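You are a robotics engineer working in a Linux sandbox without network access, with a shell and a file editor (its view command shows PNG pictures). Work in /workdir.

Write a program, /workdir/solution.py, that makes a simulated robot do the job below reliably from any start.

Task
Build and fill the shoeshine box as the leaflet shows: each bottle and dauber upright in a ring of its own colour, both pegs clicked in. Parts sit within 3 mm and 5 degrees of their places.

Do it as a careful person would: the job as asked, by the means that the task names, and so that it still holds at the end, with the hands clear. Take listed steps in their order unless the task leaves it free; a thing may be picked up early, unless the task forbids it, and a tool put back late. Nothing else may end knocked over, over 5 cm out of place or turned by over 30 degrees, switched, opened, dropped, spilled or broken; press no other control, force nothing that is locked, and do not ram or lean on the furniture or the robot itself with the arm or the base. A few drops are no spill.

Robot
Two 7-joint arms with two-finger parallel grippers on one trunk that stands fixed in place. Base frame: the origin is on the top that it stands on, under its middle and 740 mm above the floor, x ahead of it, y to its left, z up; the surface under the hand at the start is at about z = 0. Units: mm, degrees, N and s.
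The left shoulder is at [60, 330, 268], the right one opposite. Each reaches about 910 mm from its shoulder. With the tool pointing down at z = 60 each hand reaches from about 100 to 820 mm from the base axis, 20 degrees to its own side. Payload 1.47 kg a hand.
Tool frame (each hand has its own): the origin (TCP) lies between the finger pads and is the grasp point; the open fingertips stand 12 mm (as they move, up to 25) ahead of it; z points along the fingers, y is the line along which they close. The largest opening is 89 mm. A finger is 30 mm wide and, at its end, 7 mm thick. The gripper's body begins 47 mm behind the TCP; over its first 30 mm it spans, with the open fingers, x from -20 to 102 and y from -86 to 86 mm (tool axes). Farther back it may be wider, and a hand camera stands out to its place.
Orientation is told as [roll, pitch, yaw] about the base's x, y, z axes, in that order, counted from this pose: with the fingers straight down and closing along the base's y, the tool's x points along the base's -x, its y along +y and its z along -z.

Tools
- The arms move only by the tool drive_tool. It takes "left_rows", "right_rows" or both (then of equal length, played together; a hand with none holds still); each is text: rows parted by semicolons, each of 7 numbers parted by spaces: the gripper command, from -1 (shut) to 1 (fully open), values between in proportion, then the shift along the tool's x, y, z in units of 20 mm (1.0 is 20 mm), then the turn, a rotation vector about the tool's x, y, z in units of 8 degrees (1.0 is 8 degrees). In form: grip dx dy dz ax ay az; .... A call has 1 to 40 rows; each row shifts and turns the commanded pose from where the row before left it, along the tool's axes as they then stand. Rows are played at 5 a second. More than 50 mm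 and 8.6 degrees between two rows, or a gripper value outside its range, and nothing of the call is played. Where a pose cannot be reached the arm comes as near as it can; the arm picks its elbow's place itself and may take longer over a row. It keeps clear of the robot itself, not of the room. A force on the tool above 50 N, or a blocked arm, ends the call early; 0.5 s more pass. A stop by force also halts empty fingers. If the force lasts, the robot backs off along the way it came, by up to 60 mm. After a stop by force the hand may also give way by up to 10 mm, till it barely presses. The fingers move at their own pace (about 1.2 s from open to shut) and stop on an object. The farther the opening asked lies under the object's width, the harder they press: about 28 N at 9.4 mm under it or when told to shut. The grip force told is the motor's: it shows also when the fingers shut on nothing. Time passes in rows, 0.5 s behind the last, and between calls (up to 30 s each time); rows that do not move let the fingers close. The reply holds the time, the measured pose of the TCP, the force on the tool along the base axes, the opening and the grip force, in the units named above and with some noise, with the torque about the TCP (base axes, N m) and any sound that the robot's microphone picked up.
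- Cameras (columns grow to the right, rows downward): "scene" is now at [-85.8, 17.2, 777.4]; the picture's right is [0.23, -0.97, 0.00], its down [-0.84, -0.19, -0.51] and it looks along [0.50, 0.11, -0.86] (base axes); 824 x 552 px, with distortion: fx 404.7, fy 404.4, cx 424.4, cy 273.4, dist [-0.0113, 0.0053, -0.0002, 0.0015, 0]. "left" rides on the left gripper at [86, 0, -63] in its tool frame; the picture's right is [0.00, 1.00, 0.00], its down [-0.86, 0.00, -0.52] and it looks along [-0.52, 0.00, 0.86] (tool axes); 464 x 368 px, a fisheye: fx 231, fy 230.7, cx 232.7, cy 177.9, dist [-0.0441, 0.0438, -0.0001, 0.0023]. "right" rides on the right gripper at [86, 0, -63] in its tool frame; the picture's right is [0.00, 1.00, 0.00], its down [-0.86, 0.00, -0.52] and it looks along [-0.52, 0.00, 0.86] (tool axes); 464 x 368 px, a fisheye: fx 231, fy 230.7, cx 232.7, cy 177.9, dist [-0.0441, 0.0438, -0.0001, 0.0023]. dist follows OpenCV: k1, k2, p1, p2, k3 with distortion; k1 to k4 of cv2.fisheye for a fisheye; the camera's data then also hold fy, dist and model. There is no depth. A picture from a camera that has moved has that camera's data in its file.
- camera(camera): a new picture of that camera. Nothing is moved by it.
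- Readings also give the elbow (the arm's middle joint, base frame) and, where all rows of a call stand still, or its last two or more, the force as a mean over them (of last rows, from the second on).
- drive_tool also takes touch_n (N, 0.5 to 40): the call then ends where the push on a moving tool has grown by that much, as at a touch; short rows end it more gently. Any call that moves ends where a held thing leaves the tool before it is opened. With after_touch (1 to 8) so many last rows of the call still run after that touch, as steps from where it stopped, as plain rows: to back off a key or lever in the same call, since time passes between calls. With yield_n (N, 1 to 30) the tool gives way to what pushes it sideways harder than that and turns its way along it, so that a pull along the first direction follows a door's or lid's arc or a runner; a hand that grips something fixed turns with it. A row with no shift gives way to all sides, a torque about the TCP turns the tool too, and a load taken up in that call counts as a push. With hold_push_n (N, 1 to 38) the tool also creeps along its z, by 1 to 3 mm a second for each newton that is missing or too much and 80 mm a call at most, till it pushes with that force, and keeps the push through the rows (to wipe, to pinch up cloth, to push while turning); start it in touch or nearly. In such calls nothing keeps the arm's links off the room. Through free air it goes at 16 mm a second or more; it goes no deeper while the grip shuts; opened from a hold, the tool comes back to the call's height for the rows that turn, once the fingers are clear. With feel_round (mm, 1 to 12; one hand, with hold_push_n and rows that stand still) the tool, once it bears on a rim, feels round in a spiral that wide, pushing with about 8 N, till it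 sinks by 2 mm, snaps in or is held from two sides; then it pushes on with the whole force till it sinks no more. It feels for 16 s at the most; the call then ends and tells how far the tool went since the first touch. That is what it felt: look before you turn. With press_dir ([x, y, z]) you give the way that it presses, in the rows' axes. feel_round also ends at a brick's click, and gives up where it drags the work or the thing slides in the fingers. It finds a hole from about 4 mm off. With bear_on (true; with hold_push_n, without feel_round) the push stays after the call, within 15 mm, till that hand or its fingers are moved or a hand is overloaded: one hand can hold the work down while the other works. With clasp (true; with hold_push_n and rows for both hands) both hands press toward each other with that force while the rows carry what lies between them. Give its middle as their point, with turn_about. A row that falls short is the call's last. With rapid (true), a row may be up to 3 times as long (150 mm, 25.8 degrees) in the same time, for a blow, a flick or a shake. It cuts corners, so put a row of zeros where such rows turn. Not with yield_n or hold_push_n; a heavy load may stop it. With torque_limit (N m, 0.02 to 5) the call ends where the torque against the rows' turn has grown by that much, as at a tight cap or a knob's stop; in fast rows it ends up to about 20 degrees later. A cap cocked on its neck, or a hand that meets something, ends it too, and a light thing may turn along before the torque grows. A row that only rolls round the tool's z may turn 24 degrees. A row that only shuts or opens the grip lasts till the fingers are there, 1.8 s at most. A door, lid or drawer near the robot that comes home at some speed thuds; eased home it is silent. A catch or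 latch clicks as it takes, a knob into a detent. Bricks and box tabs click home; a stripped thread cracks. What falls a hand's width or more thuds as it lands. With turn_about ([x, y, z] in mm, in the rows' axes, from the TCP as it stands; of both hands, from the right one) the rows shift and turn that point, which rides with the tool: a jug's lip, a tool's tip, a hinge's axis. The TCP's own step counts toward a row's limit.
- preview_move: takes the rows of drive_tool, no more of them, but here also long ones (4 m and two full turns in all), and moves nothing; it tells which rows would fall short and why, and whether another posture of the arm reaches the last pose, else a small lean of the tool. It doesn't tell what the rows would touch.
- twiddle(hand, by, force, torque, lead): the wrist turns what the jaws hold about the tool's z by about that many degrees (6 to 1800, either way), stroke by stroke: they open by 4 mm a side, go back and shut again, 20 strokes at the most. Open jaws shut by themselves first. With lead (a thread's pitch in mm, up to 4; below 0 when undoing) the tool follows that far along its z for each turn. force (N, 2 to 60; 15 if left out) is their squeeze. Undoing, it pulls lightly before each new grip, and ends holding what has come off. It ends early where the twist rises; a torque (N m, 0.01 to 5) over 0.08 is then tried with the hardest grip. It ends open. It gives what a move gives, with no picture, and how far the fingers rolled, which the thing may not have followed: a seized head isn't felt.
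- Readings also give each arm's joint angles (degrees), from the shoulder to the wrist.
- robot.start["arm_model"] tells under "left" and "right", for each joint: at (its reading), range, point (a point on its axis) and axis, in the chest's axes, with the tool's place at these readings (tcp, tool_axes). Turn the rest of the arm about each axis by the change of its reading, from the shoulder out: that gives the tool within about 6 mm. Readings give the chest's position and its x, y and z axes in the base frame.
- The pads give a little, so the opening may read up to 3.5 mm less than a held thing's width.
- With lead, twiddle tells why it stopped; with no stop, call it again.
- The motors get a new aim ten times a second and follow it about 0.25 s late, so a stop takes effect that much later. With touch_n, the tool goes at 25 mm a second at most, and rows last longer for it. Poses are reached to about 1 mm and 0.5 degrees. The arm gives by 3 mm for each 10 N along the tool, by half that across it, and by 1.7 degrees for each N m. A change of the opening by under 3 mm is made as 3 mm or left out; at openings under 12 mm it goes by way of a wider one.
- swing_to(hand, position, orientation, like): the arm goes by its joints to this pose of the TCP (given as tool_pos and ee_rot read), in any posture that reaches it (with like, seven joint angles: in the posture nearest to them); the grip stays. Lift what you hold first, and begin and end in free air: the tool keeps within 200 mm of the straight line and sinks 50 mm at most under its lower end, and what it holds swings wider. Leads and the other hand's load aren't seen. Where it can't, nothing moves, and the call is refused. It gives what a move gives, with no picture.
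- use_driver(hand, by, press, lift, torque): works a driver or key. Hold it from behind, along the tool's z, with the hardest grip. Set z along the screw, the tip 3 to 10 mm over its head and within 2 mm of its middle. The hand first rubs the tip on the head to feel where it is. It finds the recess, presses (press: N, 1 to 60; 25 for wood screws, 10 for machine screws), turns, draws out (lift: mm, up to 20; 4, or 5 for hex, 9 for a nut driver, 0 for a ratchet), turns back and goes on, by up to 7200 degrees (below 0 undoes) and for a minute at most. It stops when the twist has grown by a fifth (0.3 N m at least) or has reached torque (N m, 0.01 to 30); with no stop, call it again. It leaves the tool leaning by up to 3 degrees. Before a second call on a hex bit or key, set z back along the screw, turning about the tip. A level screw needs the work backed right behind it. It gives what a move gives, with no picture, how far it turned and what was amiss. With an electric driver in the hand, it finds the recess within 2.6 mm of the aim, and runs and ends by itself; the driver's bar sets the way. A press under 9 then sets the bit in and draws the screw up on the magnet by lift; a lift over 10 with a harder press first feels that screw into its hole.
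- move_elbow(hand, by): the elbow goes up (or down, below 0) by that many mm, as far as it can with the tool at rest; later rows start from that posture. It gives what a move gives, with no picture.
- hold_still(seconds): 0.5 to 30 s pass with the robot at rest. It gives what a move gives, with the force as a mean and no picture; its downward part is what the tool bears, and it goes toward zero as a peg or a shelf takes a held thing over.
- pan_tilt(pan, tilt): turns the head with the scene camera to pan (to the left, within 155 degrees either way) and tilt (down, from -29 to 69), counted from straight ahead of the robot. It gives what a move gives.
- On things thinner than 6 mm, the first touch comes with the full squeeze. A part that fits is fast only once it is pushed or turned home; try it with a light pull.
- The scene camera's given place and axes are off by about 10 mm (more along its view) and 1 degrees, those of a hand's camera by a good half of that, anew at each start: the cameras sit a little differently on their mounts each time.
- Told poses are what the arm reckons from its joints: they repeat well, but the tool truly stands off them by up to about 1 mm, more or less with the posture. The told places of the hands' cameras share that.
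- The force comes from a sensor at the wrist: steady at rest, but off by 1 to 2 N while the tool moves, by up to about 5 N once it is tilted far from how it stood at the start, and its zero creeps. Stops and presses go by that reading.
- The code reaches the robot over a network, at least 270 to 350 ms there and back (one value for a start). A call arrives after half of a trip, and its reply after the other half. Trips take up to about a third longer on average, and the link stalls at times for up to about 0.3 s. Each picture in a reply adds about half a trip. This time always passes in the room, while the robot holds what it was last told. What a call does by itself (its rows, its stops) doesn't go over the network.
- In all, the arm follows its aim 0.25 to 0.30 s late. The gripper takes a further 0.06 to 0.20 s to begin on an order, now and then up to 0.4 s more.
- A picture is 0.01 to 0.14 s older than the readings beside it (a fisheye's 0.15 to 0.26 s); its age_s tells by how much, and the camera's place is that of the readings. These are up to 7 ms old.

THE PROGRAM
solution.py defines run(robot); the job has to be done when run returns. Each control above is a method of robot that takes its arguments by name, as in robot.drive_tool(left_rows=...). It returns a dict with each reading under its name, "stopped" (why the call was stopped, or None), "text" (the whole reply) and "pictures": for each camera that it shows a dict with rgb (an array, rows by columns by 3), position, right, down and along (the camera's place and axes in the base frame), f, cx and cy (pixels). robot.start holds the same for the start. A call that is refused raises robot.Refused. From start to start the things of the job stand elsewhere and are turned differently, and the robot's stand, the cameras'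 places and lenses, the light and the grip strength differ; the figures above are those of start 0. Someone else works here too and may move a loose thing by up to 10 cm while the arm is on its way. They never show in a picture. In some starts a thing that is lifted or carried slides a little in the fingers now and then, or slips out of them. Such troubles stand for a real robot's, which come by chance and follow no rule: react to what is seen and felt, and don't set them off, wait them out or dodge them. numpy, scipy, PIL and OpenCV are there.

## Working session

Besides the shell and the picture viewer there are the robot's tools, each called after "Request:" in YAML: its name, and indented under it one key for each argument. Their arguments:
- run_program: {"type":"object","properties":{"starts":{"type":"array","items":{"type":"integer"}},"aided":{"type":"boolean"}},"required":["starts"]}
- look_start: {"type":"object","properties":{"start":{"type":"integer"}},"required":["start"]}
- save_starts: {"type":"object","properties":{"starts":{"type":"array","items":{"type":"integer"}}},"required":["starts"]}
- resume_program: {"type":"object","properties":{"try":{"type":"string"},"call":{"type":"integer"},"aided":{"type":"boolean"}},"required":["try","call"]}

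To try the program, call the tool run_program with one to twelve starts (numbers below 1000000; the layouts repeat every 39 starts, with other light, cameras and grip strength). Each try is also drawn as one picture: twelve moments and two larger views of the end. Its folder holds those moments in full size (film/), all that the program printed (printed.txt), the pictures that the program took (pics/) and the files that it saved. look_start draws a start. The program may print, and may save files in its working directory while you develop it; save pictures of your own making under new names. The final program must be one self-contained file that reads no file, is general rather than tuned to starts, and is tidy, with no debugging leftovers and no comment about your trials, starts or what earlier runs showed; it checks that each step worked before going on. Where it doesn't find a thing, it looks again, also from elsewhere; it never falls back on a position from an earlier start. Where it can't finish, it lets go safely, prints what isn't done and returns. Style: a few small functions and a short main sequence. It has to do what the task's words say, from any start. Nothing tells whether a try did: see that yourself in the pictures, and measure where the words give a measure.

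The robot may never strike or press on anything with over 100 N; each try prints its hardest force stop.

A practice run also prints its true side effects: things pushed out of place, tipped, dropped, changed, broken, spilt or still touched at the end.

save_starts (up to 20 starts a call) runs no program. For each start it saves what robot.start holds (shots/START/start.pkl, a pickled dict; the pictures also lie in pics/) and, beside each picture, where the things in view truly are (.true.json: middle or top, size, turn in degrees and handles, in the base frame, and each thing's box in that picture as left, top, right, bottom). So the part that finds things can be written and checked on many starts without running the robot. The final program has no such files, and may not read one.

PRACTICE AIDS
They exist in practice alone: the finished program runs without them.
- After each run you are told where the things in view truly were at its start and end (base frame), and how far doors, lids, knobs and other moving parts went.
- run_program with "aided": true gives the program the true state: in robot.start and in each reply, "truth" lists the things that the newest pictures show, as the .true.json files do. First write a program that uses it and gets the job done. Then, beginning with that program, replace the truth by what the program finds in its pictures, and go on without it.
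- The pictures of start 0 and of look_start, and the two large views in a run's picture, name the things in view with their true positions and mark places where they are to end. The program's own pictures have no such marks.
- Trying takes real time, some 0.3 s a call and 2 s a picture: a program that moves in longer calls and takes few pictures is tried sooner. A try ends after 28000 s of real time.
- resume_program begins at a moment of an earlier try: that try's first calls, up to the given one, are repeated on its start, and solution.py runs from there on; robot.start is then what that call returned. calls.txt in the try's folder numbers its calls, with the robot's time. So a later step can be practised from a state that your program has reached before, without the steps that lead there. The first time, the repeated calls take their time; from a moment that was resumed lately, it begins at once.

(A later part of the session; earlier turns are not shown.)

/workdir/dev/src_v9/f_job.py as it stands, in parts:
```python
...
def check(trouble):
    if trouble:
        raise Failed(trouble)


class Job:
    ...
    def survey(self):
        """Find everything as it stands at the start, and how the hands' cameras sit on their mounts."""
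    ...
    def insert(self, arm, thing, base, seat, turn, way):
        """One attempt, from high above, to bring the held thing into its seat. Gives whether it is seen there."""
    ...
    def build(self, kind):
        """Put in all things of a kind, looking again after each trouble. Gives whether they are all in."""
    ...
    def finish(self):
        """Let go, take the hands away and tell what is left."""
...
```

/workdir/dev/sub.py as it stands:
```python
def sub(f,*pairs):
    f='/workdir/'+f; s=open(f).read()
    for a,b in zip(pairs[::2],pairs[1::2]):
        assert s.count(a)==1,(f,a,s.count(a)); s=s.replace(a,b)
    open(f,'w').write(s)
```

```bash
cd /workdir && cat src/f_job.py
```

```text
# ---------------------------------------------------------------- the job

VIEWS = [(330, 560, 380, 40, -15), (470, 300, 400, 0, -20), (400, 0, 380, -10, -10), (200, 30, 380, -90, -10),
         (330, 130, 380, 90, -10), (150, 620, 360, 85, -10)]
PARK = (290, 710, 360, 60, 0)
OFFERS = {side: [pose(390, 0, 210, roll=45 * side) @ pose(pitch=flip) @ pose(z=-25) for flip in (0, 180)] for side in (1, -1)}
SWEEPS = {'board': 9.5, 'plate': 5, 'bar': 4.5}
WIGGLES = [(4, (2.5, 0, 0)), (5, (0, 1.2, 0)), (8, (1, .7, 0))]
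NUDGES = [*circle(0, 0, 0, 1.3, 6), *circle(0, 0, 0, 2.6, 8), (0, 0, 0)]
LET_GO = {'board': 14, 'plate': 4, 'bottle': 10, 'dauber': 10, 'bar': 4, 'peg': 13, 'rest': 4}  # this far above home at most
PRESSES = {'peg': (32, 40, 40), 'board': (10, 20, 30)}
GIVE = .25  # how far arm and pads yield sideways for each newton
REVIEWS = 12
LIKELY, SURE = 1.4, 2.1


def way_in(kind, side):
    """Steps (x, y, z, yaw, pitch, roll) from a seat: a place to look from, then the way to the seat's rim.

    Long things pass between the frame's ends at a slant, and land with one edge low.
    """
    steps = {'board': [(0, -32, 145, 18 * side), (0, -32, 65, 18 * side), (0, -7, 63, 0, 0, -7)],
             'plate': [(0, 0, 145, 0, 12 * side), (0, 0, 58, 0, 12 * side), (0, -2.5, 31, 0, 0, -2)],
             'bar': [(0, 60 * side, 30), (0, 0, 30), (0, -2, 18, 0, 0, -3)],
             'rest': [(0, 65 * side, 24), (0, 0, 22)], 'peg': [(0, 0, 36), (0, 0, 32)]}
    return [pose(*step) for step in steps.get(kind, [(0, 0, 42), (0, 0, 38)])]


def slips(kind):
    """How a long thing may have swung or slid between the fingers, too far for a fit to follow."""
    swings = [pose(z=z, pitch=tilt) for z, tilt in product((0, 8), (0, 8, -8, 16, -16, 24, -24))]
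    slides = [pose(x) for x in (8, -8, 16, -16)]
    wide_swings = [pose(pitch=tilt) for tilt in (32, -32, 40, -40, 48, -48)]
    return [] if kind in ROUND else swings[1:] + slides + wide_swings * (kind == 'board')


class Failed(Exception):
    pass


def check(trouble):
    if trouble:
        raise Failed(trouble)


class Job:
    def __init__(self, robot):
        self.arms = [Arm(robot, 'left', 1), Arm(robot, 'right', -1)]
        self.built, self.about = [Thing('frame', None)], [Thing('leaflet', None), Thing('block', None)]
        self.loose = ([Thing(kind, None) for kind in ('plate', 'rest', 'bar', 'board', 'board')]
                      + [Thing(kind, None, colour) for kind, colour in product(RING_Y, COLOURS)]
                      + [Thing('peg', None), Thing('peg', None)])
        self.last = None

    def known(self, but=None):
        return [t for t in self.built + self.about + self.loose if t is not but and t.pose is not None]

    def part(self, kind):
        return next(t for t in self.built + self.loose + self.about if t.kind == kind)

    def shift_box(self, motion):
        for part in self.built:
            part.pose = motion @ part.pose

    def seats(self, thing):
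        """The part that takes this thing, and the free places for it in that part's axes."""
        base = self.part('plate' if thing.kind in RING_Y else 'bar' if thing.kind in ('peg', 'rest') else 'frame')
        if base not in self.built:
            return base, []
        if thing.kind in RING_Y:
            return base, [pose(RING_X[COLOURS.index(thing.colour)], RING_Y[thing.kind], -25.5)]
        toe = 180 * (thing.kind == 'rest' and base.pose[:3, 0] @ self.part('plate').pose[:3, 0] < 0)
        places = {'board': [pose(0, 68, 12), pose(0, -68, 12, 180)], 'plate': [pose(0, 0, 37.5, yaw) for yaw in (0, 180)],
                  'bar': [pose(0, 0, 126.5)], 'peg': [pose(x, 0, -4) for x in (-134, 134)], 'rest': [pose(0, 0, 23.5, toe)]}
        return base, [T for T in places[thing.kind]
                      if all(norm((t.pose - base.pose @ T)[:3, 3]) > 20 for t in self.built if t.kind == thing.kind)]

    def goals(self, thing):
        base, places = self.seats(thing)
        return [base.pose @ T @ pose(z=8 * (thing.kind == 'peg')) for T in places]

    def spots(self, thing, rest, yaws):
        """Free places on the table, if possible those from which an arm can bring the thing to its seat."""
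        def handy(T):
            return plan(self.arms, Thing(thing.kind, T), top_grips(thing.kind), self.goals(thing), others).worth > 3

        others = self.known(thing)
        free = free_spots(thing, others, rest, yaws)
        return [*islice(filter(handy, free), 6)] or free[:6]

    def standing_spots(self, thing):
        return self.spots(thing, pose(), [0] if thing.kind in ROUND else range(0, 360, 45))

    def lying_spots(self, thing):
        return self.spots(thing, FALLEN[thing.kind], range(0, 360, 45)) if thing.kind in FALLEN else []

    def tilted_spots(self, T, thing):
        points = placed(T, thing.shape.lines[:, :3])
        rest = pose(*-points.mean(0)[:2], -points[:, 2].min()) @ T
        return free_spots(thing, self.known(thing), rest, range(0, 360, 45))

    # ------------------------------------------------------------ looking

    def park(self, but=None):
        for arm in self.arms:
            if arm is not but and norm(between(arm.tool, arm.own(*PARK))) > 20:
                check(arm.travel(arm.own(*PARK)))

    def look_around(self):
        self.park()
        pictures = []
        for arm in self.arms:
            for view in VIEWS:
                check(arm.swing(arm.own(*view)) or arm.fingers(89))
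                pictures.append(arm.look().balance())
            check(arm.swing(arm.own(*PARK)))
        return pictures

    def look_closer(self, thing):
        def clear(T):
            hidden = any(t.hides(middle[None], (T @ CAMERA)[:3, 3])[0] for t in self.known(thing))
            return not hidden and T[2, 3] > 115 and arm.ease(T, 89, self.known()) > 5

        middle, views = thing.middle(), []
        arm = self.arms[int(middle[1] < 0)]
        for twist in 120, 60, 0, -60, -120:
            views += [*filter(clear, (downward(*middle, arm.bearing(thing.pose) + twist, lean) @ pose(30, 0, -back)
                                      for back, lean in product((130, 200), (0, -20, 20))))][:1]
        self.park(but=arm)
        return [arm.look().balance() for T in views[::1 + len(views) // 5] if not (arm.travel(T) or arm.move(T, pace=25))]

    def survey(self):
        """Find everything as it stands at the start, and how the hands' cameras sit on their mounts."""
        pictures = self.look_around()
        marks = [self.part(kind) for kind in ('frame', 'plate', 'rest')]
        for thing in marks:
            spot(thing, pictures, self.known())
        for arm in self.arms:
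            own = [p for p in pictures if p.mount is arm.mount]
            fit(dict.fromkeys(marks, (10, 10, 0, 0, 0, 5)), own, (), (14, 6, 4, 3, 2), (5, 5, 6, 1, 1, 1))
            for picture in own:
                picture.frame(89).balance()
        leaflet = self.part('leaflet')
        spot(leaflet, pictures, self.known(), (400, 900, -800, 800))
        fit({leaflet: (10, 10, 10, 2, 2, 5)}, pictures, self.known(), (14, 6, 3))
        self.about.append(Thing('overhang', leaflet.pose))
        for thing in self.loose[2:5] + [self.part('block')] + self.loose[5:]:
            if not find(thing, pictures, self.known(thing)):
                thing.pose = None
            elif thing.kind == 'board':
                self.about.append(Thing('rack', thing.pose))

    def find_box(self, pictures):
        """Fit the frame where it was, and where it is spotted afresh, and go by the better match."""
        frame, fresh = self.part('frame'), copy(self.part('frame'))
        spot(fresh, pictures, [t for t in self.known() if t not in self.built])
        fresh.pose = fresh.pose @ pose(yaw=180 * (fresh.pose[:3, 0] @ frame.pose[:3, 0] < 0))
        _, T = max((refit(guess, pictures, self.known(frame)) for guess in (frame, fresh)), key=lambda r: r[0])
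        self.shift_box(T @ inv(frame.pose))

    def review(self):
        """Look at everything again, and search for what is no longer where it was."""
        pictures, hunches = self.look_around(), {}
        self.find_box(pictures)
        for thing in self.loose:
            before, seen = thing.pose, find(thing, pictures, self.known(thing))
            unmoved = seen and before is not None and before[2, 2] > .9 and norm((thing.pose - before)[:3, 3]) < 6
            if thing is self.last or not unmoved:
                hunches[thing], thing.pose = [T for T in (before, thing.pose) if T is not None], None
        for thing in hunches:
            self.locate(thing, pictures, hunches[thing])

    def locate(self, thing, pictures, hunches):
        """Search for a thing, and go on to the next likely place till it is seen from close by."""
        decoys, best = [], (LIKELY, None)
        while len(decoys) < 3 and best[0] < SURE:
            area = TABLE if decoys else around([hunches[0][:3, 3], self.part('frame').middle()], 330)
            score = search(thing, pictures, self.known(thing) + decoys, hunches + self.goals(thing), area)
            near = around([thing.middle()], thing.shape.radius + 80)
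            score += search(thing, self.look_closer(thing) or pictures, self.known(thing), [thing.pose], near)
            best = max(best, (score, thing.pose), key=lambda b: b[0])
            decoys.append(Thing(thing.kind, thing.pose))
        thing.pose = best[1]

    def measure(self, arm, thing, picture):
        """Find how the thing lies in the hand, also where it has slid or swung between the fingers."""
        check(not arm.holds() and 'it has slipped out')
        slack, enough = (EDGE_ON, .4) if thing.kind == 'board' else (IN_HAND, .7)
        thing.hinge = inv(arm.held) @ pose(z=15, pitch=np.degrees(np.arctan2(-arm.tool[2, 0], -arm.tool[2, 2])))
        expected = arm.tool @ arm.held
        best = .4, expected
        for doubt, slip in [(0, pose()), *product([.15], slips(thing.kind))]:
            thing.pose = expected @ thing.hinge @ slip @ inv(thing.hinge)
            share = fit({thing: slack}, [picture], self.known(), (10, 6, 4, 3, 2))[0]
            best = max(best, (share - doubt, thing.pose), key=lambda b: b[0])
            if best[0] > enough:
                break
        thing.pose, arm.held = best[1], inv(arm.tool) @ best[1]

    def watch(self, arm, thing, base, pictures, widely=True):
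        """Measure the held thing and, also in the earlier pictures, the part that takes it. Gives whether that is seen."""
        picture = arm.look()
        self.measure(arm, thing, picture)
        picture.open = picture.beside([thing])
        pictures.append(picture)
        share, T = refit(base, pictures, [t for t in self.known(thing) if t is not base], widely)
        if share > .3:
            self.shift_box(T @ inv(base.pose))
        return share > .3

    # ------------------------------------------------------------ taking and setting down

    def take(self, arm, thing, grip):
        T, again, self.last = thing.pose @ grip.tool, thing is self.last, thing
        arm.opening, arm.pinch = grip.width + grip.spare, grip.width
        check(arm.travel(backed(T), T) or arm.move(pose(z=max(10, 95 - T[2, 3])) @ backed(T)))
        if fit({thing.level(): ON_TABLE}, [arm.look()], self.known(), (16, 6, 3, 2))[0] < .42:
            thing.pose = T @ inv(grip.tool)
            check(not again and 'it is not seen where it was')
        if arm.lower(thing.pose @ grip.tool, 5, 5, [backed(thing.pose @ grip.tool)]) > 4:
            arm.barred.append(T)
            raise Failed('the hand does not get down to it')
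        arm.fingers(0)
        if not -5 < arm.width - grip.width < 3:
            arm.fingers(grip.width + grip.spare)
            raise Failed('the fingers missed it')
        arm.held = inv(arm.tool) @ thing.pose

    def carry(self, arm, thing, places):
        """Bring the held thing to above the easiest of these places, and count it as there. Gives whether one is in reach."""
        ease, goal, turn = easiest(arm, thing.kind, places, arm.grip(), NARROW, self.known(thing))
        if ease <= 0:
            return False
        trouble = arm.travel(goal @ turn @ inv(arm.held))
        if trouble == OUT_OF_REACH:
            return self.carry(arm, thing, places)
        check(trouble)
        self.measure(arm, thing, arm.look())
        thing.pose = goal @ turn
        return True

    def set_down(self, arm, thing):
        """Put the held thing on a free place of the table: standing, or else lying, or else as the hand can hold it."""
        tilted = [partial(self.tilted_spots, tool @ arm.held) for tool in (arm.tool, downward(0, 0, 0))]
        there = any(self.carry(arm, thing, spots(thing)) for spots in (self.standing_spots, self.lying_spots, *tilted))
        check(not there and 'there is no room to set it down')
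        T = thing.pose @ inv(arm.held)
        check(arm.move(pose(z=45) @ T, pace=30))
        left = arm.lower(pose(z=-1) @ T, 3, 2)
        check(arm.fingers(arm.pinch + WIDE) or arm.rise() or left > 6 and 'it touched down early')

    def drag(self, thing):
        """Draw a thing that no grip reaches to a better place, with the shut fingertips on top of it."""
        arm, route = plan_drag(self.arms, thing, self.known(thing))
        check(not arm and 'no hand reaches it')
        self.park(but=arm)
        check(arm.fingers(0) or arm.travel(*route) or arm.move(pose(z=50) @ route[0]))
        self.last = thing
        arm.barred.append(route[0])
        check(arm.lower(pose(z=-6) @ route[0], 3) < 1 and 'it is not felt there')
        arm.wipe(*[arm.tool] * 3, route[-1] @ inv(route[0]) @ arm.tool, pace=4)
        check(arm.move(pose(z=20) @ arm.tool, pace=5) or 'it had to be drawn clear first')

    def hand_over(self, giver, board):
        """Tilt a board that lay flat, high over the table, for the other hand to take by its upper edge and go on with."""
        check(not self.carry(giver, board, OFFERS[giver.side]) and 'it cannot be handed over')
        check(giver.move(board.pose @ inv(giver.held)))
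        if board.pose[2, 2] < 0:
            board.pose = board.pose @ pose(z=board.shape.height, roll=180)
        taker, things = self.arms[giver.side > 0], self.known() + [Thing('hand', giver.tool)]
        for goals, go_on in (self.goals, self.put), (self.standing_spots, self.set_down):
            best = plan([taker], board, top_grips('board'), goals(board), things)
            if best.arm:
                self.take(*best[1:])
                giver.fingers(giver.pinch + WIDE)
                self.park(but=taker)
                return go_on(taker, board)
        raise Failed('the other hand does not reach it')

    # ------------------------------------------------------------ putting in

    def approach(self, arm, thing):
        """Carry the held thing to above its easiest seat. Gives that seat, the thing's turn there and the way in."""
        def route(way):
            return [goal @ step @ turn @ inv(arm.held) for step in (*way, pose())]

        base, _ = self.seats(thing)
        ease, goal, turn = easiest(arm, thing.kind, self.goals(thing), arm.grip(), NARROW, self.known(thing))
        check(ease < -10 and OUT_OF_REACH)
        way = max([way_in(thing.kind, side) for side in (1, -1)],
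                  key=lambda way: sum(arm.ease(T, 20, self.about) for T in route(way)))
        trouble = arm.travel(*route(way))
        if trouble == OUT_OF_REACH:
            return self.approach(arm, thing)
        check(trouble)
        return base, inv(base.pose) @ goal @ pose(z=-8 * (thing.kind == 'peg')), turn, way

    def sweep(self, arm, thing, seat, unloaded):
        """Land with the low edge in the opening and wipe it to the far side, which brings the light box into line."""
        arm.wipe(*[arm.tool] * 8, pose(*seat[:3, 1] * SWEEPS[thing.kind]) @ arm.tool)
        felt = inv(seat) @ pose(*GIVE * (arm.force - unloaded)[:2]) @ arm.tool @ arm.held
        self.shift_box(seat @ pose(felt[0, 3], felt[1, 3] - .7, yaw=wrapped(2 * yaw_of(felt)) / 2) @ inv(seat))
        return felt[2, 3]

    def sink(self, arm, thing, home):
        """Lower the held thing till the tool is at home, feeling for the opening. Gives whether it got there."""
        def aside(shift):
            return pose(*self.part('frame').pose[:3, :3] @ shift)

        aim = pose(z=-2) @ home
        arm.lower(aim, 4)
        for attempt in WIGGLES if thing.kind in SWEEPS else [3, 4] if thing.kind == 'peg' else NUDGES:
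            if arm.tool[2, 3] - home[2, 3] < LET_GO[thing.kind]:
                break
            if thing.kind in SWEEPS:
                force, shift = attempt
                arm.wipe(aside(shift) @ arm.tool, inv(aside(shift)) @ arm.tool, *[arm.tool] * 5, force=force)
            elif thing.kind == 'peg':
                arm.wipe(arm.tool, force=9, feel_round=attempt)
                arm.lower(pose(z=aim[2, 3] - arm.tool[2, 3]) @ arm.tool, 6)
            else:
                lifted = pose(z=arm.tool[2, 3] - aim[2, 3] + 3) @ aim
                arm.move(pose(z=3) @ arm.tool, aside(attempt) @ lifted, aside(attempt) @ aim, pace=3.5, touch_n=5)
        return arm.tool[2, 3] - home[2, 3] < LET_GO[thing.kind]

    def insert(self, arm, thing, base, seat, turn, way):
        """One attempt, from high above, to bring the held thing into its seat. Gives whether it is seen there."""
        def over(step):
            return base.pose @ seat @ step @ turn @ inv(arm.held)

        pictures = []
        for steps in way[:1], way[1:]:
            check(not self.watch(arm, thing, base, pictures) and len(pictures) == 2 and 'the box is not seen')
            unloaded = arm.force
            arm.move(*map(over, steps), pace=5, touch_n=5)
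            if norm((arm.tool - over(steps[-1]))[:3, 3]) > 6:
                return False
        if thing.kind in SWEEPS:
            depth = self.sweep(arm, thing, base.pose @ seat, unloaded)
            arm.move(over(pose(z=depth)), pace=2)
        if self.sink(arm, thing, over(pose())):
            self.watch(arm, thing, base, [], widely=False)
            return apart(thing.shape, base.pose @ seat @ turn, thing.pose) < LET_GO[thing.kind] + 3

    def put(self, arm, thing):
        for _ in range(3):
            base, seat, turn, way = self.approach(arm, thing)
            if self.insert(arm, thing, base, seat, turn, way):
                check(arm.fingers(arm.pinch + NARROW) or arm.rise())
                return self.done(thing, base.pose @ seat @ turn)
            check(arm.move(pose(z=25) @ arm.tool, pace=8) or not arm.holds() and 'it has slipped out')
        raise Failed('it does not go in')

    def press(self, thing, home):
        """Press a thing that sits in its seat with the shut fingertips, till it clicks or is felt to be at home."""
        ease, arm, (T,) = fingertips(self.arms, [placed(home, [0, 0, thing.shape.height])], self.known(thing))
        check(ease < -50 and 'no hand reaches it')
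        self.park(but=arm)
        trouble = arm.fingers(0) or arm.travel(T)
        if trouble == OUT_OF_REACH:
            return self.press(thing, home)
        check(trouble or arm.move(pose(z=20) @ T))
        for force in PRESSES[thing.kind]:
            left = arm.lower(pose(z=-20) @ T, force, 2.5) - 20
            if abs(left) < 2.7 or arm.reply.get('heard') == 'snap':
                return check(arm.rise())
            check(left < 0 and 'it is not felt in its seat' or arm.move(pose(z=left + 4) @ T, pace=5))
        raise Failed('it does not go home')

    def done(self, thing, T):
        if thing.kind in PRESSES:
            self.press(thing, T)
        if thing.kind == 'board':
            self.part('frame').join(thing, T)
        thing.pose = T
        self.loose.remove(thing)
        self.built.append(thing)

    # ------------------------------------------------------------ the steps

    def seated(self, thing):
        """The pose of the free seat in which this thing already is, if there is one."""
        base, seats = self.seats(thing)
        homes = [base.pose @ seat @ turn for seat in seats for turn in turns(thing.kind)]
        near = LET_GO['peg'] if thing.kind == 'peg' else 5
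        return next((T for T in homes if apart(thing.shape, T, thing.pose) < near), None)

    def advance(self, kind, things):
        """Bring one of these things to its seat, or else to where it is easier to take."""
        for thing in things:
            if (home := self.seated(thing)) is not None:
                return self.done(thing, home)
        top, side = [*top_grips(kind)], [*side_grips(kind)]
        aside = (lambda _: OFFERS[1] + OFFERS[-1], self.hand_over) if kind == 'board' else (self.lying_spots, self.set_down)
        courses = (top, self.goals, self.put), (top + side, self.standing_spots, self.set_down), (side, *aside)
        for grips, goals, go_on in courses:
            plans = [plan(self.arms, thing, grips, goals(thing), self.known()) for thing in things]
            _, arm, thing, grip = max(plans, key=lambda p: p.worth)
            if arm:
                self.park(but=arm)
                self.take(arm, thing, grip)
                return go_on(arm, thing)
        self.drag(thing)

    def free_hands(self):
        for arm in self.arms:
            if arm.holds():
                self.park(but=arm)
                self.set_down(arm, self.last)
            check(arm.rise())

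    def build(self, kind):
        """Put in all things of a kind, looking again after each trouble. Gives whether they are all in."""
        upset, reviews = any(t.pose is None for t in self.loose), 0
        for _ in range(40):
            todo = [t for t in self.loose if t.kind == kind]
            if not todo or reviews + upset > REVIEWS:
                return not todo
            try:
                reviews += upset
                self.free_hands()
                if upset:
                    self.review()
                upset, found = False, [t for t in todo if t.pose is not None]
                check(not found and 'it is not found')
                self.advance(kind, found)
            except Failed as failure:
                upset = upset or str(failure) != OUT_OF_REACH
                print(f'{kind}: {failure}')

    def finish(self):
        """Let go, take the hands away and tell what is left."""
        try:
            self.free_hands()
            self.park()
        except Failed as failure:
            print(f'the hands are not parked: {failure}')
        print('not done: ' + ', '.join(map(str, self.loose)) if self.loose else 'the box is built and filled')


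def run(robot):
    job = Job(robot)
    job.survey()
    for kind in 'board', 'plate', 'bottle', 'dauber', 'bar', 'peg', 'rest':
        if not job.build(kind):
            break
    job.finish()
```

```bash
cd /workdir && python3 - <<'E'
import sys; sys.path.insert(0,'dev')
from sub import sub
sub('src/f_job.py', """    job = Job(robot)
    job.survey()
    for kind in 'board', 'plate', 'bottle', 'dauber', 'bar', 'peg', 'rest':
        if not job.build(kind):
            break
    job.finish()""", """    job = Job(robot)
    try:
        job.survey()
        for kind in 'board', 'plate', 'bottle', 'dauber', 'bar', 'peg', 'rest':
            check(not job.build(kind) and f'not every {kind} is in')
    except Failed as failure:
        print(f'stopping: {failure}')
    job.finish()""")
E
dev/build.sh clean && tail -14 solution.py && cp solution.py dev/solution_047.py && grep -n "open(\|pickle\|truth\|import" solution.py
```

```text
1278 solution.py
        except Failed as failure:
            print(f'the hands are not parked: {failure}')
        print('not done: ' + ', '.join(map(str, self.loose)) if self.loose else 'the box is built and filled')


def run(robot):
    job = Job(robot)
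    try:
        job.survey()
        for kind in 'board', 'plate', 'bottle', 'dauber', 'bar', 'peg', 'rest':
            check(not job.build(kind) and f'not every {kind} is in')
    except Failed as failure:
        print(f'stopping: {failure}')
    job.finish()
2:from collections import namedtuple
3:from copy import copy
4:from functools import cache, partial
5:from itertools import islice, product
7:import cv2
8:import numpy as np
9:from numpy.linalg import inv, norm
10:from scipy import ndimage
11:from scipy.spatial import ConvexHull, distance
12:from scipy.spatial.transform import Rotation
```

Request:
run_program:
  starts: [347,348,349,350,351,352,353,354,355,356,357,358]
  aided: false

```text
start 347: the program ran to its end; ended at 1672 s after 825 calls; force stops 1, the hardest at 50 N; side effects: none; picture: runs/047_start347/film.png
truly, at the start (base frame, mm): shoeshine frame middle [390.0, 15.0, 75.0], turned -175.0 degrees; side board middle [240.0, -240.0, 31.0], turned -90.0 degrees; side board middle [290.0, -240.0, 31.0], turned -90.0 degrees; cream bottle middle [265.0, 420.0, 44.0], turned -166.0 degrees; cream dauber middle [304.0, 167.0, 43.0], turned -48.0 degrees; cream bottle middle [170.0, 367.0, 44.0], turned 111.0 degrees; cream dauber middle [349.0, 546.0, 43.0], turned -3.0 degrees; cream bottle middle [262.0, 254.0, 44.0], turned -73.0 degrees; cream dauber middle [264.0, 316.0, 43.0], turned -173.0 degrees; cream bottle middle [140.0, 45.0, 44.0], turned -115.0 degrees; cream dauber middle [232.0, 166.0, 43.0], turned 14.0 degrees; hole plate middle [428.0, 336.0, 16.0], turned 82.0 degrees; top bar middle [369.0, -284.0, 19.0], turned -93.0 degrees; footrest middle [482.0, -201.0, 14.0], turned -89.0 degrees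; lock peg middle [481.0, -458.0, 21.0], turned -25.0 degrees; lock peg middle [623.0, -346.0, 21.0], turned -19.0 degrees
truly, at the end (base frame, mm): shoeshine frame middle [387.0, 15.0, 75.0], turned -174.0 degrees; side board middle [381.0, 83.0, 38.0], turned 6.0 degrees; side board middle [394.0, -52.0, 38.0], turned -174.0 degrees; cream bottle middle [298.0, 32.0, 57.0], turned 174.0 degrees; cream dauber middle [304.0, -29.0, 56.0], turned -20.0 degrees; cream bottle middle [356.0, 38.0, 57.0], turned -169.0 degrees; cream dauber middle [362.0, -23.0, 56.0], turned 53.0 degrees; cream bottle middle [414.0, 45.0, 57.0], turned -160.0 degrees; cream dauber middle [420.0, -15.0, 56.0], turned -165.0 degrees; cream bottle middle [473.0, 51.0, 57.0], turned 145.0 degrees; cream dauber middle [478.0, -11.0, 56.0], turned -99.0 degrees; hole plate middle [388.0, 16.0, 54.0], turned 6.0 degrees; top bar middle [388.0, 15.0, 146.0], turned -174.0 degrees; footrest middle [388.0, 15.0, 164.0], turned 6.0 degrees; lock peg middle [521.0, 29.0, 143.0], turned 25.0 degrees; lock peg middle [254.0, 1.0, 143.0], turned 49.0 degrees
board: it does not go in
plate: stopped in row 4 (left hand): the held thing left the tool; the commanded pose is now the measured one
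plate: stopped in row 6 (left hand): the held thing left the tool; the commanded pose is now the measured one
bottle: stopped in row 2 (left hand): the held thing left the tool; the commanded pose is now the measured one
dauber: stopped (left hand): the held thing left the tool; the commanded pose is now the measured one
the box is built and filled

start 348: the program ran to its end; ended at 846 s after 444 calls; force stops 0; side effects: none; picture: runs/047_start348/film.png
truly, at the start (base frame, mm): shoeshine frame middle [294.0, -80.0, 75.0], turned -93.0 degrees; side board middle [190.0, -390.0, 31.0], turned -90.0 degrees; side board middle [240.0, -390.0, 31.0], turned -90.0 degrees; cream bottle middle [429.0, 84.0, 44.0], turned 178.0 degrees; cream dauber middle [85.0, 158.0, 43.0], turned 92.0 degrees; cream bottle middle [20.0, 103.0, 44.0], turned -129.0 degrees; cream dauber middle [236.0, 146.0, 43.0], turned 43.0 degrees; cream bottle middle [253.0, 230.0, 44.0], turned 69.0 degrees; cream dauber middle [165.0, -161.0, 43.0], turned 42.0 degrees; cream bottle middle [455.0, -125.0, 44.0], turned 30.0 degrees; cream dauber middle [112.0, 29.0, 43.0], turned -60.0 degrees; hole plate middle [539.0, 235.0, 16.0], turned -175.0 degrees; top bar middle [292.0, -442.0, 19.0], turned -92.0 degrees; footrest middle [436.0, -298.0, 14.0], turned 91.0 degrees; lock peg middle [474.0, -561.0, 21.0], turned 1.0 degrees; leaflet middle [604.0, -157.0, 133.0], turned -87.0 degrees
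truly, at the end (base frame, mm): shoeshine frame middle [296.0, -79.0, 75.0], turned -93.0 degrees; side board middle [228.0, -75.0, 38.0], turned -93.0 degrees; side board middle [364.0, -83.0, 38.0], turned -94.0 degrees; cream bottle middle [328.0, 6.0, 57.0], turned 114.0 degrees; cream dauber middle [266.0, 11.0, 56.0], turned 89.0 degrees; cream bottle middle [324.0, -52.0, 57.0], turned -72.0 degrees; cream dauber middle [262.0, -47.0, 56.0], turned 55.0 degrees; cream bottle middle [321.0, -110.0, 57.0], turned 35.0 degrees; cream dauber middle [258.0, -106.0, 56.0], turned -6.0 degrees; cream bottle middle [317.0, -167.0, 57.0], turned 72.0 degrees; cream dauber middle [256.0, -165.0, 56.0], turned -19.0 degrees; hole plate middle [295.0, -79.0, 54.0], turned -93.0 degrees; top bar middle [296.0, -79.0, 146.0], turned 87.0 degrees; footrest middle [295.0, -78.0, 164.0], turned -93.0 degrees; lock peg middle [304.0, 55.0, 143.0], turned 43.0 degrees; lock peg middle [288.0, -213.0, 143.0], turned 58.0 degrees
the box is built and filled

start 349: the program ran to its end; ended at 1471 s after 749 calls; force stops 0; side effects: none; picture: runs/047_start349/film.png
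truly, at the start (base frame, mm): shoeshine frame middle [302.0, 190.0, 75.0], turned -89.0 degrees; side board middle [240.0, -140.0, 31.0], turned -90.0 degrees; side board middle [290.0, -140.0, 31.0], turned -90.0 degrees; cream bottle middle [106.0, 646.0, 44.0], turned 42.0 degrees; cream dauber middle [165.0, 209.0, 43.0], turned 2.0 degrees; cream bottle middle [463.0, 249.0, 44.0], turned -107.0 degrees; cream dauber middle [149.0, 511.0, 43.0], turned 18.0 degrees; cream bottle middle [238.0, 580.0, 44.0], turned 155.0 degrees; cream dauber middle [224.0, 393.0, 43.0], turned 66.0 degrees; cream bottle middle [432.0, 311.0, 44.0], turned -58.0 degrees; cream dauber middle [300.0, 701.0, 43.0], turned 166.0 degrees; hole plate middle [412.0, 506.0, 16.0], turned -105.0 degrees; top bar middle [357.0, -195.0, 19.0], turned -81.0 degrees; footrest middle [605.0, -102.0, 14.0], turned -173.0 degrees; lock peg middle [401.0, -378.0, 21.0], turned -136.0 degrees; lock peg middle [447.0, 47.0, 21.0], turned -69.0 degrees
truly, at the end (base frame, mm): shoeshine frame middle [303.0, 188.0, 75.0], turned -89.0 degrees; side board middle [371.0, 189.0, 38.0], turned -89.0 degrees; side board middle [236.0, 187.0, 38.0], turned -89.0 degrees; cream bottle middle [328.0, 276.0, 57.0], turned -104.0 degrees; cream dauber middle [266.0, 275.0, 56.0], turned 33.0 degrees; cream bottle middle [329.0, 217.0, 57.0], turned -91.0 degrees; cream dauber middle [267.0, 217.0, 56.0], turned -56.0 degrees; cream bottle middle [331.0, 159.0, 57.0], turned 67.0 degrees; cream dauber middle [268.0, 158.0, 56.0], turned 158.0 degrees; cream bottle middle [331.0, 101.0, 57.0], turned 33.0 degrees; cream dauber middle [270.0, 99.0, 56.0], turned -163.0 degrees; hole plate middle [303.0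, 188.0, 54.0], turned -89.0 degrees; top bar middle [304.0, 188.0, 146.0], turned -89.0 degrees; footrest middle [303.0, 188.0, 164.0], turned -88.0 degrees; lock peg middle [306.0, 54.0, 143.0], turned -60.0 degrees; lock peg middle [300.0, 322.0, 143.0], turned -35.0 degrees
plate: stopped in row 5 (left hand): the held thing left the tool; the commanded pose is now the measured one
bar: stopped in row 5 (left hand): the held thing left the tool; the commanded pose is now the measured one
rest: it does not go in
the box is built and filled

start 350: the program ran to its end; ended at 874 s after 448 calls; force stops 0; side effects: none; picture: runs/047_start350/film.png
truly, at the start (base frame, mm): shoeshine frame middle [246.0, -79.0, 75.0], turned -25.0 degrees; side board middle [240.0, -440.0, 31.0], turned -90.0 degrees; side board middle [290.0, -440.0, 31.0], turned -90.0 degrees; cream bottle middle [369.0, 399.0, 44.0], turned -91.0 degrees; cream dauber middle [502.0, -20.0, 43.0], turned 91.0 degrees; cream bottle middle [466.0, -85.0, 44.0], turned 131.0 degrees; cream dauber middle [290.0, 336.0, 43.0], turned 133.0 degrees; cream bottle middle [178.0, 112.0, 44.0], turned 75.0 degrees; cream dauber middle [206.0, 197.0, 43.0], turned -178.0 degrees; cream bottle middle [132.0, 240.0, 44.0], turned 112.0 degrees; cream dauber middle [364.0, 114.0, 43.0], turned 99.0 degrees; hole plate middle [459.0, 224.0, 16.0], turned 176.0 degrees; top bar middle [365.0, -381.0, 19.0], turned -91.0 degrees; footrest middle [474.0, -373.0, 14.0], turned -96.0 degrees; lock peg middle [563.0, -508.0, 21.0], turned 128.0 degrees; lock peg middle [423.0, -638.0, 21.0], turned 107.0 degrees
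truly, at the end (base frame, mm): shoeshine frame middle [250.0, -86.0, 75.0], turned -26.0 degrees; side board middle [280.0, -25.0, 38.0], turned -26.0 degrees; side board middle [221.0, -147.0, 38.0], turned -26.0 degrees; cream bottle middle [317.0, -149.0, 57.0], turned 48.0 degrees; cream dauber middle [344.0, -95.0, 56.0], turned -160.0 degrees; cream bottle middle [265.0, -123.0, 57.0], turned 105.0 degrees; cream dauber middle [291.0, -67.0, 56.0], turned 61.0 degrees; cream bottle middle [212.0, -98.0, 57.0], turned 19.0 degrees; cream dauber middle [240.0, -42.0, 56.0], turned 126.0 degrees; cream bottle middle [160.0, -72.0, 57.0], turned 145.0 degrees; cream dauber middle [187.0, -16.0, 56.0], turned 118.0 degrees; hole plate middle [251.0, -86.0, 54.0], turned 154.0 degrees; top bar middle [251.0, -86.0, 146.0], turned -26.0 degrees; footrest middle [251.0, -85.0, 164.0], turned 154.0 degrees; lock peg middle [371.0, -145.0, 143.0], turned 178.0 degrees; lock peg middle [130.0, -27.0, 143.0], turned -131.0 degrees
the box is built and filled

start 351: the program ran to its end; ended at 842 s after 439 calls; force stops 0; side effects: none; picture: runs/047_start351/film.png
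truly, at the start (base frame, mm): shoeshine frame middle [387.0, 82.0, 75.0], turned -164.0 degrees; side board middle [240.0, -240.0, 31.0], turned -90.0 degrees; side board middle [290.0, -240.0, 31.0], turned -90.0 degrees; cream bottle middle [145.0, 219.0, 44.0], turned -123.0 degrees; cream dauber middle [81.0, 419.0, 43.0], turned -116.0 degrees; cream bottle middle [262.0, 592.0, 44.0], turned -174.0 degrees; cream dauber middle [210.0, 396.0, 43.0], turned -168.0 degrees; cream bottle middle [260.0, 484.0, 44.0], turned -58.0 degrees; cream dauber middle [319.0, 260.0, 43.0], turned 26.0 degrees; cream bottle middle [233.0, 239.0, 44.0], turned 123.0 degrees; cream dauber middle [143.0, 45.0, 43.0], turned 85.0 degrees; hole plate middle [469.0, 362.0, 16.0], turned -93.0 degrees; top bar middle [344.0, -236.0, 19.0], turned -94.0 degrees; footrest middle [463.0, -163.0, 14.0], turned -80.0 degrees; lock peg middle [692.0, -164.0, 21.0], turned 108.0 degrees; lock peg middle [606.0, -193.0, 21.0], turned 79.0 degrees
truly, at the end (base frame, mm): shoeshine frame middle [386.0, 84.0, 75.0], turned -165.0 degrees; side board middle [368.0, 150.0, 38.0], turned 15.0 degrees; side board middle [404.0, 19.0, 38.0], turned -165.0 degrees; cream bottle middle [477.0, 81.0, 57.0], turned 131.0 degrees; cream dauber middle [461.0, 140.0, 56.0], turned -71.0 degrees; cream bottle middle [422.0, 66.0, 57.0], turned 111.0 degrees; cream dauber middle [404.0, 126.0, 56.0], turned -32.0 degrees; cream bottle middle [366.0, 52.0, 57.0], turned -177.0 degrees; cream dauber middle [348.0, 111.0, 56.0], turned -19.0 degrees; cream bottle middle [310.0, 36.0, 57.0], turned 154.0 degrees; cream dauber middle [293.0, 96.0, 56.0], turned 175.0 degrees; hole plate middle [386.0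, 84.0, 54.0], turned -165.0 degrees; top bar middle [386.0, 84.0, 146.0], turned -165.0 degrees; footrest middle [385.0, 85.0, 164.0], turned -164.0 degrees; lock peg middle [515.0, 120.0, 143.0], turned 139.0 degrees; lock peg middle [257.0, 49.0, 143.0], turned 123.0 degrees
the box is built and filled

start 352: the program ran to its end; ended at 813 s after 435 calls; force stops 0; side effects: none; picture: runs/047_start352/film.png
truly, at the start (base frame, mm): shoeshine frame middle [242.0, -91.0, 75.0], turned -4.0 degrees; side board middle [240.0, -340.0, 31.0], turned -90.0 degrees; side board middle [290.0, -340.0, 31.0], turned -90.0 degrees; cream bottle middle [291.0, 69.0, 44.0], turned 5.0 degrees; cream dauber middle [300.0, 203.0, 43.0], turned -70.0 degrees; cream bottle middle [227.0, 41.0, 44.0], turned 21.0 degrees; cream dauber middle [274.0, 343.0, 43.0], turned 80.0 degrees; cream bottle middle [442.0, 74.0, 44.0], turned -15.0 degrees; cream dauber middle [252.0, 257.0, 43.0], turned -79.0 degrees; cream bottle middle [196.0, 376.0, 44.0], turned 68.0 degrees; cream dauber middle [271.0, 397.0, 43.0], turned 108.0 degrees; hole plate middle [435.0, 280.0, 16.0], turned -90.0 degrees; top bar middle [352.0, -375.0, 19.0], turned -95.0 degrees; footrest middle [526.0, -331.0, 14.0], turned 159.0 degrees; lock peg middle [68.0, -215.0, 21.0], turned -164.0 degrees; lock peg middle [447.0, -188.0, 21.0], turned -97.0 degrees
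truly, at the end (base frame, mm): shoeshine frame middle [244.0, -91.0, 75.0], turned -4.0 degrees; side board middle [250.0, -24.0, 38.0], turned -4.0 degrees; side board middle [239.0, -159.0, 38.0], turned -4.0 degrees; cream bottle middle [329.0, -125.0, 57.0], turned -135.0 degrees; cream dauber middle [333.0, -64.0, 56.0], turned 135.0 degrees; cream bottle middle [271.0, -121.0, 57.0], turned 17.0 degrees; cream dauber middle [274.0, -58.0, 56.0], turned 16.0 degrees; cream bottle middle [212.0, -116.0, 57.0], turned -124.0 degrees; cream dauber middle [217.0, -54.0, 56.0], turned -143.0 degrees; cream bottle middle [155.0, -111.0, 57.0], turned 64.0 degrees; cream dauber middle [159.0, -49.0, 56.0], turned 104.0 degrees; hole plate middle [243.0, -91.0, 54.0], turned 176.0 degrees; top bar middle [243.0, -91.0, 146.0], turned -4.0 degrees; footrest middle [243.0, -90.0, 164.0], turned 176.0 degrees; lock peg middle [110.0, -82.0, 143.0], turned 172.0 degrees; lock peg middle [378.0, -101.0, 143.0], turned -72.0 degrees
the box is built and filled

start 353: the program ran to its end; ended at 1111 s after 570 calls; force stops 0; side effects: none; picture: runs/047_start353/film.png
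truly, at the start (base frame, mm): shoeshine frame middle [222.0, 41.0, 75.0], turned 6.0 degrees; side board middle [240.0, -340.0, 31.0], turned -90.0 degrees; side board middle [290.0, -340.0, 31.0], turned -90.0 degrees; cream bottle middle [262.0, 345.0, 44.0], turned -8.0 degrees; cream dauber middle [327.0, 400.0, 43.0], turned 104.0 degrees; cream bottle middle [262.0, 412.0, 44.0], turned -159.0 degrees; cream dauber middle [420.0, 168.0, 43.0], turned 95.0 degrees; cream bottle middle [354.0, 200.0, 44.0], turned -97.0 degrees; cream dauber middle [139.0, 413.0, 43.0], turned 142.0 degrees; cream bottle middle [197.0, 362.0, 44.0], turned -108.0 degrees; cream dauber middle [127.0, 185.0, 43.0], turned -20.0 degrees; hole plate middle [535.0, 308.0, 16.0], turned 26.0 degrees; top bar middle [375.0, -368.0, 19.0], turned -88.0 degrees; footrest middle [460.0, -260.0, 14.0], turned -92.0 degrees; lock peg middle [543.0, -493.0, 21.0], turned -32.0 degrees; lock peg middle [485.0, -539.0, 21.0], turned 35.0 degrees
truly, at the end (base frame, mm): shoeshine frame middle [222.0, 41.0, 75.0], turned 6.0 degrees; side board middle [216.0, 109.0, 38.0], turned 6.0 degrees; side board middle [230.0, -26.0, 38.0], turned 6.0 degrees; cream bottle middle [311.0, 24.0, 57.0], turned 178.0 degrees; cream dauber middle [304.0, 85.0, 56.0], turned -96.0 degrees; cream bottle middle [254.0, 18.0, 57.0], turned 133.0 degrees; cream dauber middle [248.0, 80.0, 56.0], turned 26.0 degrees; cream bottle middle [196.0, 11.0, 57.0], turned -151.0 degrees; cream dauber middle [189.0, 74.0, 56.0], turned 43.0 degrees; cream bottle middle [140.0, 6.0, 57.0], turned -132.0 degrees; cream dauber middle [132.0, 67.0, 56.0], turned 33.0 degrees; hole plate middle [222.0, 42.0, 54.0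], turned -174.0 degrees; top bar middle [223.0, 42.0, 146.0], turned 6.0 degrees; footrest middle [223.0, 43.0, 164.0], turned -174.0 degrees; lock peg middle [89.0, 28.0, 143.0], turned 66.0 degrees; lock peg middle [356.0, 55.0, 143.0], turned 108.0 degrees
dauber: stopped (left hand): the held thing left the tool; the commanded pose is now the measured one
rest: the hand does not get down to it
the box is built and filled

start 354: the program ran to its end; ended at 866 s after 444 calls; force stops 0; side effects: none; picture: runs/047_start354/film.png
truly, at the start (base frame, mm): shoeshine frame middle [285.0, -131.0, 75.0], turned -172.0 degrees; side board middle [240.0, -440.0, 31.0], turned -90.0 degrees; side board middle [290.0, -440.0, 31.0], turned -90.0 degrees; cream bottle middle [308.0, 84.0, 44.0], turned -73.0 degrees; cream dauber middle [503.0, -65.0, 43.0], turned 151.0 degrees; cream bottle middle [410.0, -307.0, 44.0], turned 15.0 degrees; cream dauber middle [412.0, 112.0, 43.0], turned 80.0 degrees; cream bottle middle [333.0, 303.0, 44.0], turned -13.0 degrees; cream dauber middle [330.0, 20.0, 43.0], turned 142.0 degrees; cream bottle middle [101.0, 121.0, 44.0], turned 26.0 degrees; cream dauber middle [66.0, -48.0, 43.0], turned -10.0 degrees; hole plate middle [469.0, 315.0, 16.0], turned 103.0 degrees; top bar middle [462.0, -701.0, 19.0], turned -8.0 degrees; footrest middle [543.0, -455.0, 14.0], turned 163.0 degrees; lock peg middle [258.0, -260.0, 21.0], turned -60.0 degrees; lock peg middle [600.0, -599.0, 21.0], turned -177.0 degrees
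truly, at the end (base frame, mm): shoeshine frame middle [284.0, -130.0, 75.0], turned -172.0 degrees; side board middle [275.0, -63.0, 38.0], turned 8.0 degrees; side board middle [293.0, -197.0, 38.0], turned 8.0 degrees; cream bottle middle [195.0, -116.0, 57.0], turned -126.0 degrees; cream dauber middle [202.0, -178.0, 56.0], turned 129.0 degrees; cream bottle middle [252.0, -108.0, 57.0], turned 7.0 degrees; cream dauber middle [261.0, -170.0, 56.0], turned -62.0 degrees; cream bottle middle [310.0, -101.0, 57.0], turned -140.0 degrees; cream dauber middle [318.0, -162.0, 56.0], turned 120.0 degrees; cream bottle middle [368.0, -93.0, 57.0], turned -72.0 degrees; cream dauber middle [375.0, -153.0, 56.0], turned -109.0 degrees; hole plate middle [284.0, -131.0, 54.0], turned 8.0 degrees; top bar middle [284.0, -130.0, 146.0], turned 8.0 degrees; footrest middle [285.0, -131.0, 164.0], turned 8.0 degrees; lock peg middle [151.0, -148.0, 143.0], turned -9.0 degrees; lock peg middle [417.0, -113.0, 143.0], turned -111.0 degrees
the box is built and filled

start 355: the program ran to its end; ended at 1123 s after 568 calls; force stops 0; side effects: none; picture: runs/047_start355/film.png
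truly, at the start (base frame, mm): shoeshine frame middle [326.0, 70.0, 75.0], turned -96.0 degrees; side board middle [240.0, -240.0, 31.0], turned -90.0 degrees; side board middle [290.0, -240.0, 31.0], turned -90.0 degrees; cream bottle middle [145.0, 84.0, 44.0], turned -85.0 degrees; cream dauber middle [276.0, 291.0, 43.0], turned -91.0 degrees; cream bottle middle [502.0, 185.0, 44.0], turned -122.0 degrees; cream dauber middle [185.0, 208.0, 43.0], turned 162.0 degrees; cream bottle middle [133.0, 493.0, 44.0], turned 179.0 degrees; cream dauber middle [467.0, 28.0, 43.0], turned -158.0 degrees; cream bottle middle [236.0, 519.0, 44.0], turned 51.0 degrees; cream dauber middle [176.0, 322.0, 43.0], turned 13.0 degrees; hole plate middle [449.0, 419.0, 16.0], turned -89.0 degrees; top bar middle [337.0, -258.0, 19.0], turned -88.0 degrees; footrest middle [583.0, -251.0, 14.0], turned 154.0 degrees; lock peg middle [404.0, -248.0, 21.0], turned -90.0 degrees; lock peg middle [466.0, -439.0, 21.0], turned -155.0 degrees
truly, at the end (base frame, mm): shoeshine frame middle [327.0, 70.0, 75.0], turned -96.0 degrees; side board middle [259.0, 77.0, 38.0], turned 84.0 degrees; side board middle [394.0, 63.0, 38.0], turned -96.0 degrees; cream bottle middle [362.0, 154.0, 57.0], turned -106.0 degrees; cream dauber middle [300.0, 161.0, 56.0], turned 173.0 degrees; cream bottle middle [355.0, 96.0, 57.0], turned -15.0 degrees; cream dauber middle [293.0, 103.0, 56.0], turned 82.0 degrees; cream bottle middle [351.0, 39.0, 57.0], turned 68.0 degrees; cream dauber middle [289.0, 45.0, 56.0], turned 60.0 degrees; cream bottle middle [345.0, -19.0, 57.0], turned 76.0 degrees; cream dauber middle [283.0, -14.0, 56.0], turned 79.0 degrees; hole plate middle [326.0, 70.0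, 54.0], turned -95.0 degrees; top bar middle [327.0, 70.0, 146.0], turned -96.0 degrees; footrest middle [326.0, 70.0, 164.0], turned -96.0 degrees; lock peg middle [314.0, -63.0, 143.0], turned -65.0 degrees; lock peg middle [340.0, 204.0, 143.0], turned -87.0 degrees
bottle: stopped in row 5 (left hand): the held thing left the tool; the commanded pose is now the measured one
bottle: stopped in row 1 (left hand): the held thing left the tool; the commanded pose is now the measured one
the box is built and filled

start 356: the program ran to its end; ended at 1152 s after 576 calls; force stops 0; side effects: none; picture: runs/047_start356/film.png
truly, at the start (base frame, mm): shoeshine frame middle [311.0, -129.0, 75.0], turned -84.0 degrees; side board middle [240.0, -440.0, 31.0], turned -90.0 degrees; side board middle [290.0, -440.0, 31.0], turned -90.0 degrees; cream bottle middle [254.0, 129.0, 44.0], turned -110.0 degrees; cream dauber middle [198.0, 73.0, 43.0], turned 87.0 degrees; cream bottle middle [118.0, -119.0, 44.0], turned 53.0 degrees; cream dauber middle [217.0, 398.0, 43.0], turned 129.0 degrees; cream bottle middle [174.0, -18.0, 44.0], turned -79.0 degrees; cream dauber middle [291.0, 233.0, 43.0], turned -119.0 degrees; cream bottle middle [141.0, 249.0, 44.0], turned -12.0 degrees; cream dauber middle [102.0, 82.0, 43.0], turned -167.0 degrees; hole plate middle [487.0, 210.0, 16.0], turned 10.0 degrees; top bar middle [344.0, -482.0, 19.0], turned -94.0 degrees; footrest middle [530.0, -438.0, 14.0], turned 180.0 degrees; lock peg middle [529.0, -161.0, 21.0], turned -145.0 degrees; lock peg middle [527.0, -249.0, 21.0], turned -129.0 degrees
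truly, at the end (base frame, mm): shoeshine frame middle [312.0, -128.0, 75.0], turned -84.0 degrees; side board middle [379.0, -122.0, 38.0], turned 96.0 degrees; side board middle [244.0, -136.0, 38.0], turned 96.0 degrees; cream bottle middle [329.0, -39.0, 57.0], turned -149.0 degrees; cream dauber middle [268.0, -45.0, 56.0], turned 78.0 degrees; cream bottle middle [335.0, -95.0, 57.0], turned 14.0 degrees; cream dauber middle [272.0, -102.0, 56.0], turned -135.0 degrees; cream bottle middle [341.0, -152.0, 57.0], turned -88.0 degrees; cream dauber middle [279.0, -160.0, 56.0], turned -68.0 degrees; cream bottle middle [347.0, -211.0, 57.0], turned 114.0 degrees; cream dauber middle [286.0, -218.0, 56.0], turned -176.0 degrees; hole plate middle [311.0, -128.0, 54.0], turned -84.0 degrees; top bar middle [312.0, -128.0, 146.0], turned 96.0 degrees; footrest middle [311.0, -128.0, 164.0], turned -84.0 degrees; lock peg middle [326.0, -261.0, 143.0], turned -170.0 degrees; lock peg middle [298.0, 5.0, 143.0], turned -109.0 degrees
rest: the hand does not get down to it
rest: the hand does not get down to it
the box is built and filled

start 357: the program ran to its end; ended at 1133 s after 569 calls; force stops 0; side effects: none; picture: runs/047_start357/film.png
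truly, at the start (base frame, mm): shoeshine frame middle [231.0, -157.0, 75.0], turned 177.0 degrees; side board middle [240.0, -440.0, 31.0], turned -90.0 degrees; side board middle [290.0, -440.0, 31.0], turned -90.0 degrees; cream bottle middle [102.0, 120.0, 44.0], turned 19.0 degrees; cream dauber middle [111.0, 54.0, 43.0], turned -57.0 degrees; cream bottle middle [472.0, 0.0, 44.0], turned -21.0 degrees; cream dauber middle [423.0, -63.0, 43.0], turned -63.0 degrees; cream bottle middle [340.0, 158.0, 44.0], turned -6.0 degrees; cream dauber middle [212.0, 398.0, 43.0], turned -36.0 degrees; cream bottle middle [252.0, 62.0, 44.0], turned 116.0 degrees; cream dauber middle [265.0, 123.0, 43.0], turned -28.0 degrees; hole plate middle [383.0, 286.0, 16.0], turned 12.0 degrees; top bar middle [362.0, -461.0, 19.0], turned -98.0 degrees; footrest middle [604.0, -425.0, 14.0], turned 168.0 degrees; lock peg middle [587.0, -555.0, 21.0], turned 28.0 degrees; lock peg middle [118.0, -474.0, 21.0], turned -111.0 degrees
truly, at the end (base frame, mm): shoeshine frame middle [234.0, -156.0, 75.0], turned 177.0 degrees; side board middle [231.0, -224.0, 38.0], turned -3.0 degrees; side board middle [237.0, -88.0, 38.0], turned -3.0 degrees; cream bottle middle [321.0, -188.0, 57.0], turned -87.0 degrees; cream dauber middle [324.0, -127.0, 56.0], turned -165.0 degrees; cream dauber middle [266.0, -123.0, 56.0], turned -51.0 degrees; cream dauber middle [209.0, -120.0, 56.0], turned 80.0 degrees; cream bottle middle [147.0, -178.0, 57.0], turned 53.0 degrees; cream dauber middle [149.0, -116.0, 56.0], turned -72.0 degrees; hole plate middle [235.0, -156.0, 54.0], turned 177.0 degrees; top bar middle [234.0, -157.0, 146.0], turned -3.0 degrees; footrest middle [234.0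, -155.0, 164.0], turned 178.0 degrees; lock peg middle [368.0, -163.0, 143.0], turned 75.0 degrees; lock peg middle [100.0, -150.0, 143.0], turned 31.0 degrees
peg: stopped in row 6 (right hand): the held thing left the tool; the commanded pose is now the measured one
the box is built and filled

start 358: the program ran to its end; ended at 823 s after 437 calls; force stops 0; side effects: none; picture: runs/047_start358/film.png
truly, at the start (base frame, mm): shoeshine frame middle [321.0, 45.0, 75.0], turned -5.0 degrees; side board middle [190.0, -290.0, 31.0], turned -90.0 degrees; side board middle [240.0, -290.0, 31.0], turned -90.0 degrees; cream bottle middle [228.0, 499.0, 44.0], turned -172.0 degrees; cream dauber middle [94.0, -53.0, 43.0], turned -67.0 degrees; cream bottle middle [320.0, 437.0, 44.0], turned 5.0 degrees; cream dauber middle [167.0, 179.0, 43.0], turned 109.0 degrees; cream bottle middle [223.0, 308.0, 44.0], turned 78.0 degrees; cream dauber middle [43.0, 217.0, 43.0], turned -37.0 degrees; cream bottle middle [226.0, -99.0, 44.0], turned -136.0 degrees; cream dauber middle [200.0, 415.0, 43.0], turned -173.0 degrees; hole plate middle [430.0, 330.0, 16.0], turned -84.0 degrees; top bar middle [350.0, -276.0, 19.0], turned -114.0 degrees; footrest middle [584.0, -352.0, 14.0], turned 96.0 degrees; lock peg middle [353.0, -102.0, 21.0], turned -38.0 degrees; lock peg middle [384.0, -490.0, 21.0], turned 5.0 degrees
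truly, at the end (base frame, mm): shoeshine frame middle [321.0, 44.0, 75.0], turned -5.0 degrees; side board middle [327.0, 112.0, 38.0], turned -5.0 degrees; side board middle [314.0, -24.0, 38.0], turned -5.0 degrees; cream bottle middle [404.0, 10.0, 57.0], turned -27.0 degrees; cream dauber middle [411.0, 73.0, 56.0], turned -12.0 degrees; cream bottle middle [346.0, 16.0, 57.0], turned -60.0 degrees; cream dauber middle [352.0, 77.0, 56.0], turned 89.0 degrees; cream bottle middle [289.0, 20.0, 57.0], turned -137.0 degrees; cream dauber middle [294.0, 80.0, 56.0], turned 151.0 degrees; cream bottle middle [231.0, 25.0, 57.0], turned -66.0 degrees; cream dauber middle [236.0, 87.0, 56.0], turned 137.0 degrees; hole plate middle [321.0, 44.0, 54.0], turned 175.0 degrees; top bar middle [321.0, 45.0, 146.0], turned 175.0 degrees; footrest middle [321.0, 45.0, 164.0], turned 175.0 degrees; lock peg middle [454.0, 33.0, 143.0], turned -30.0 degrees; lock peg middle [187.0, 56.0, 143.0], turned 104.0 degrees
the box is built and filled
```

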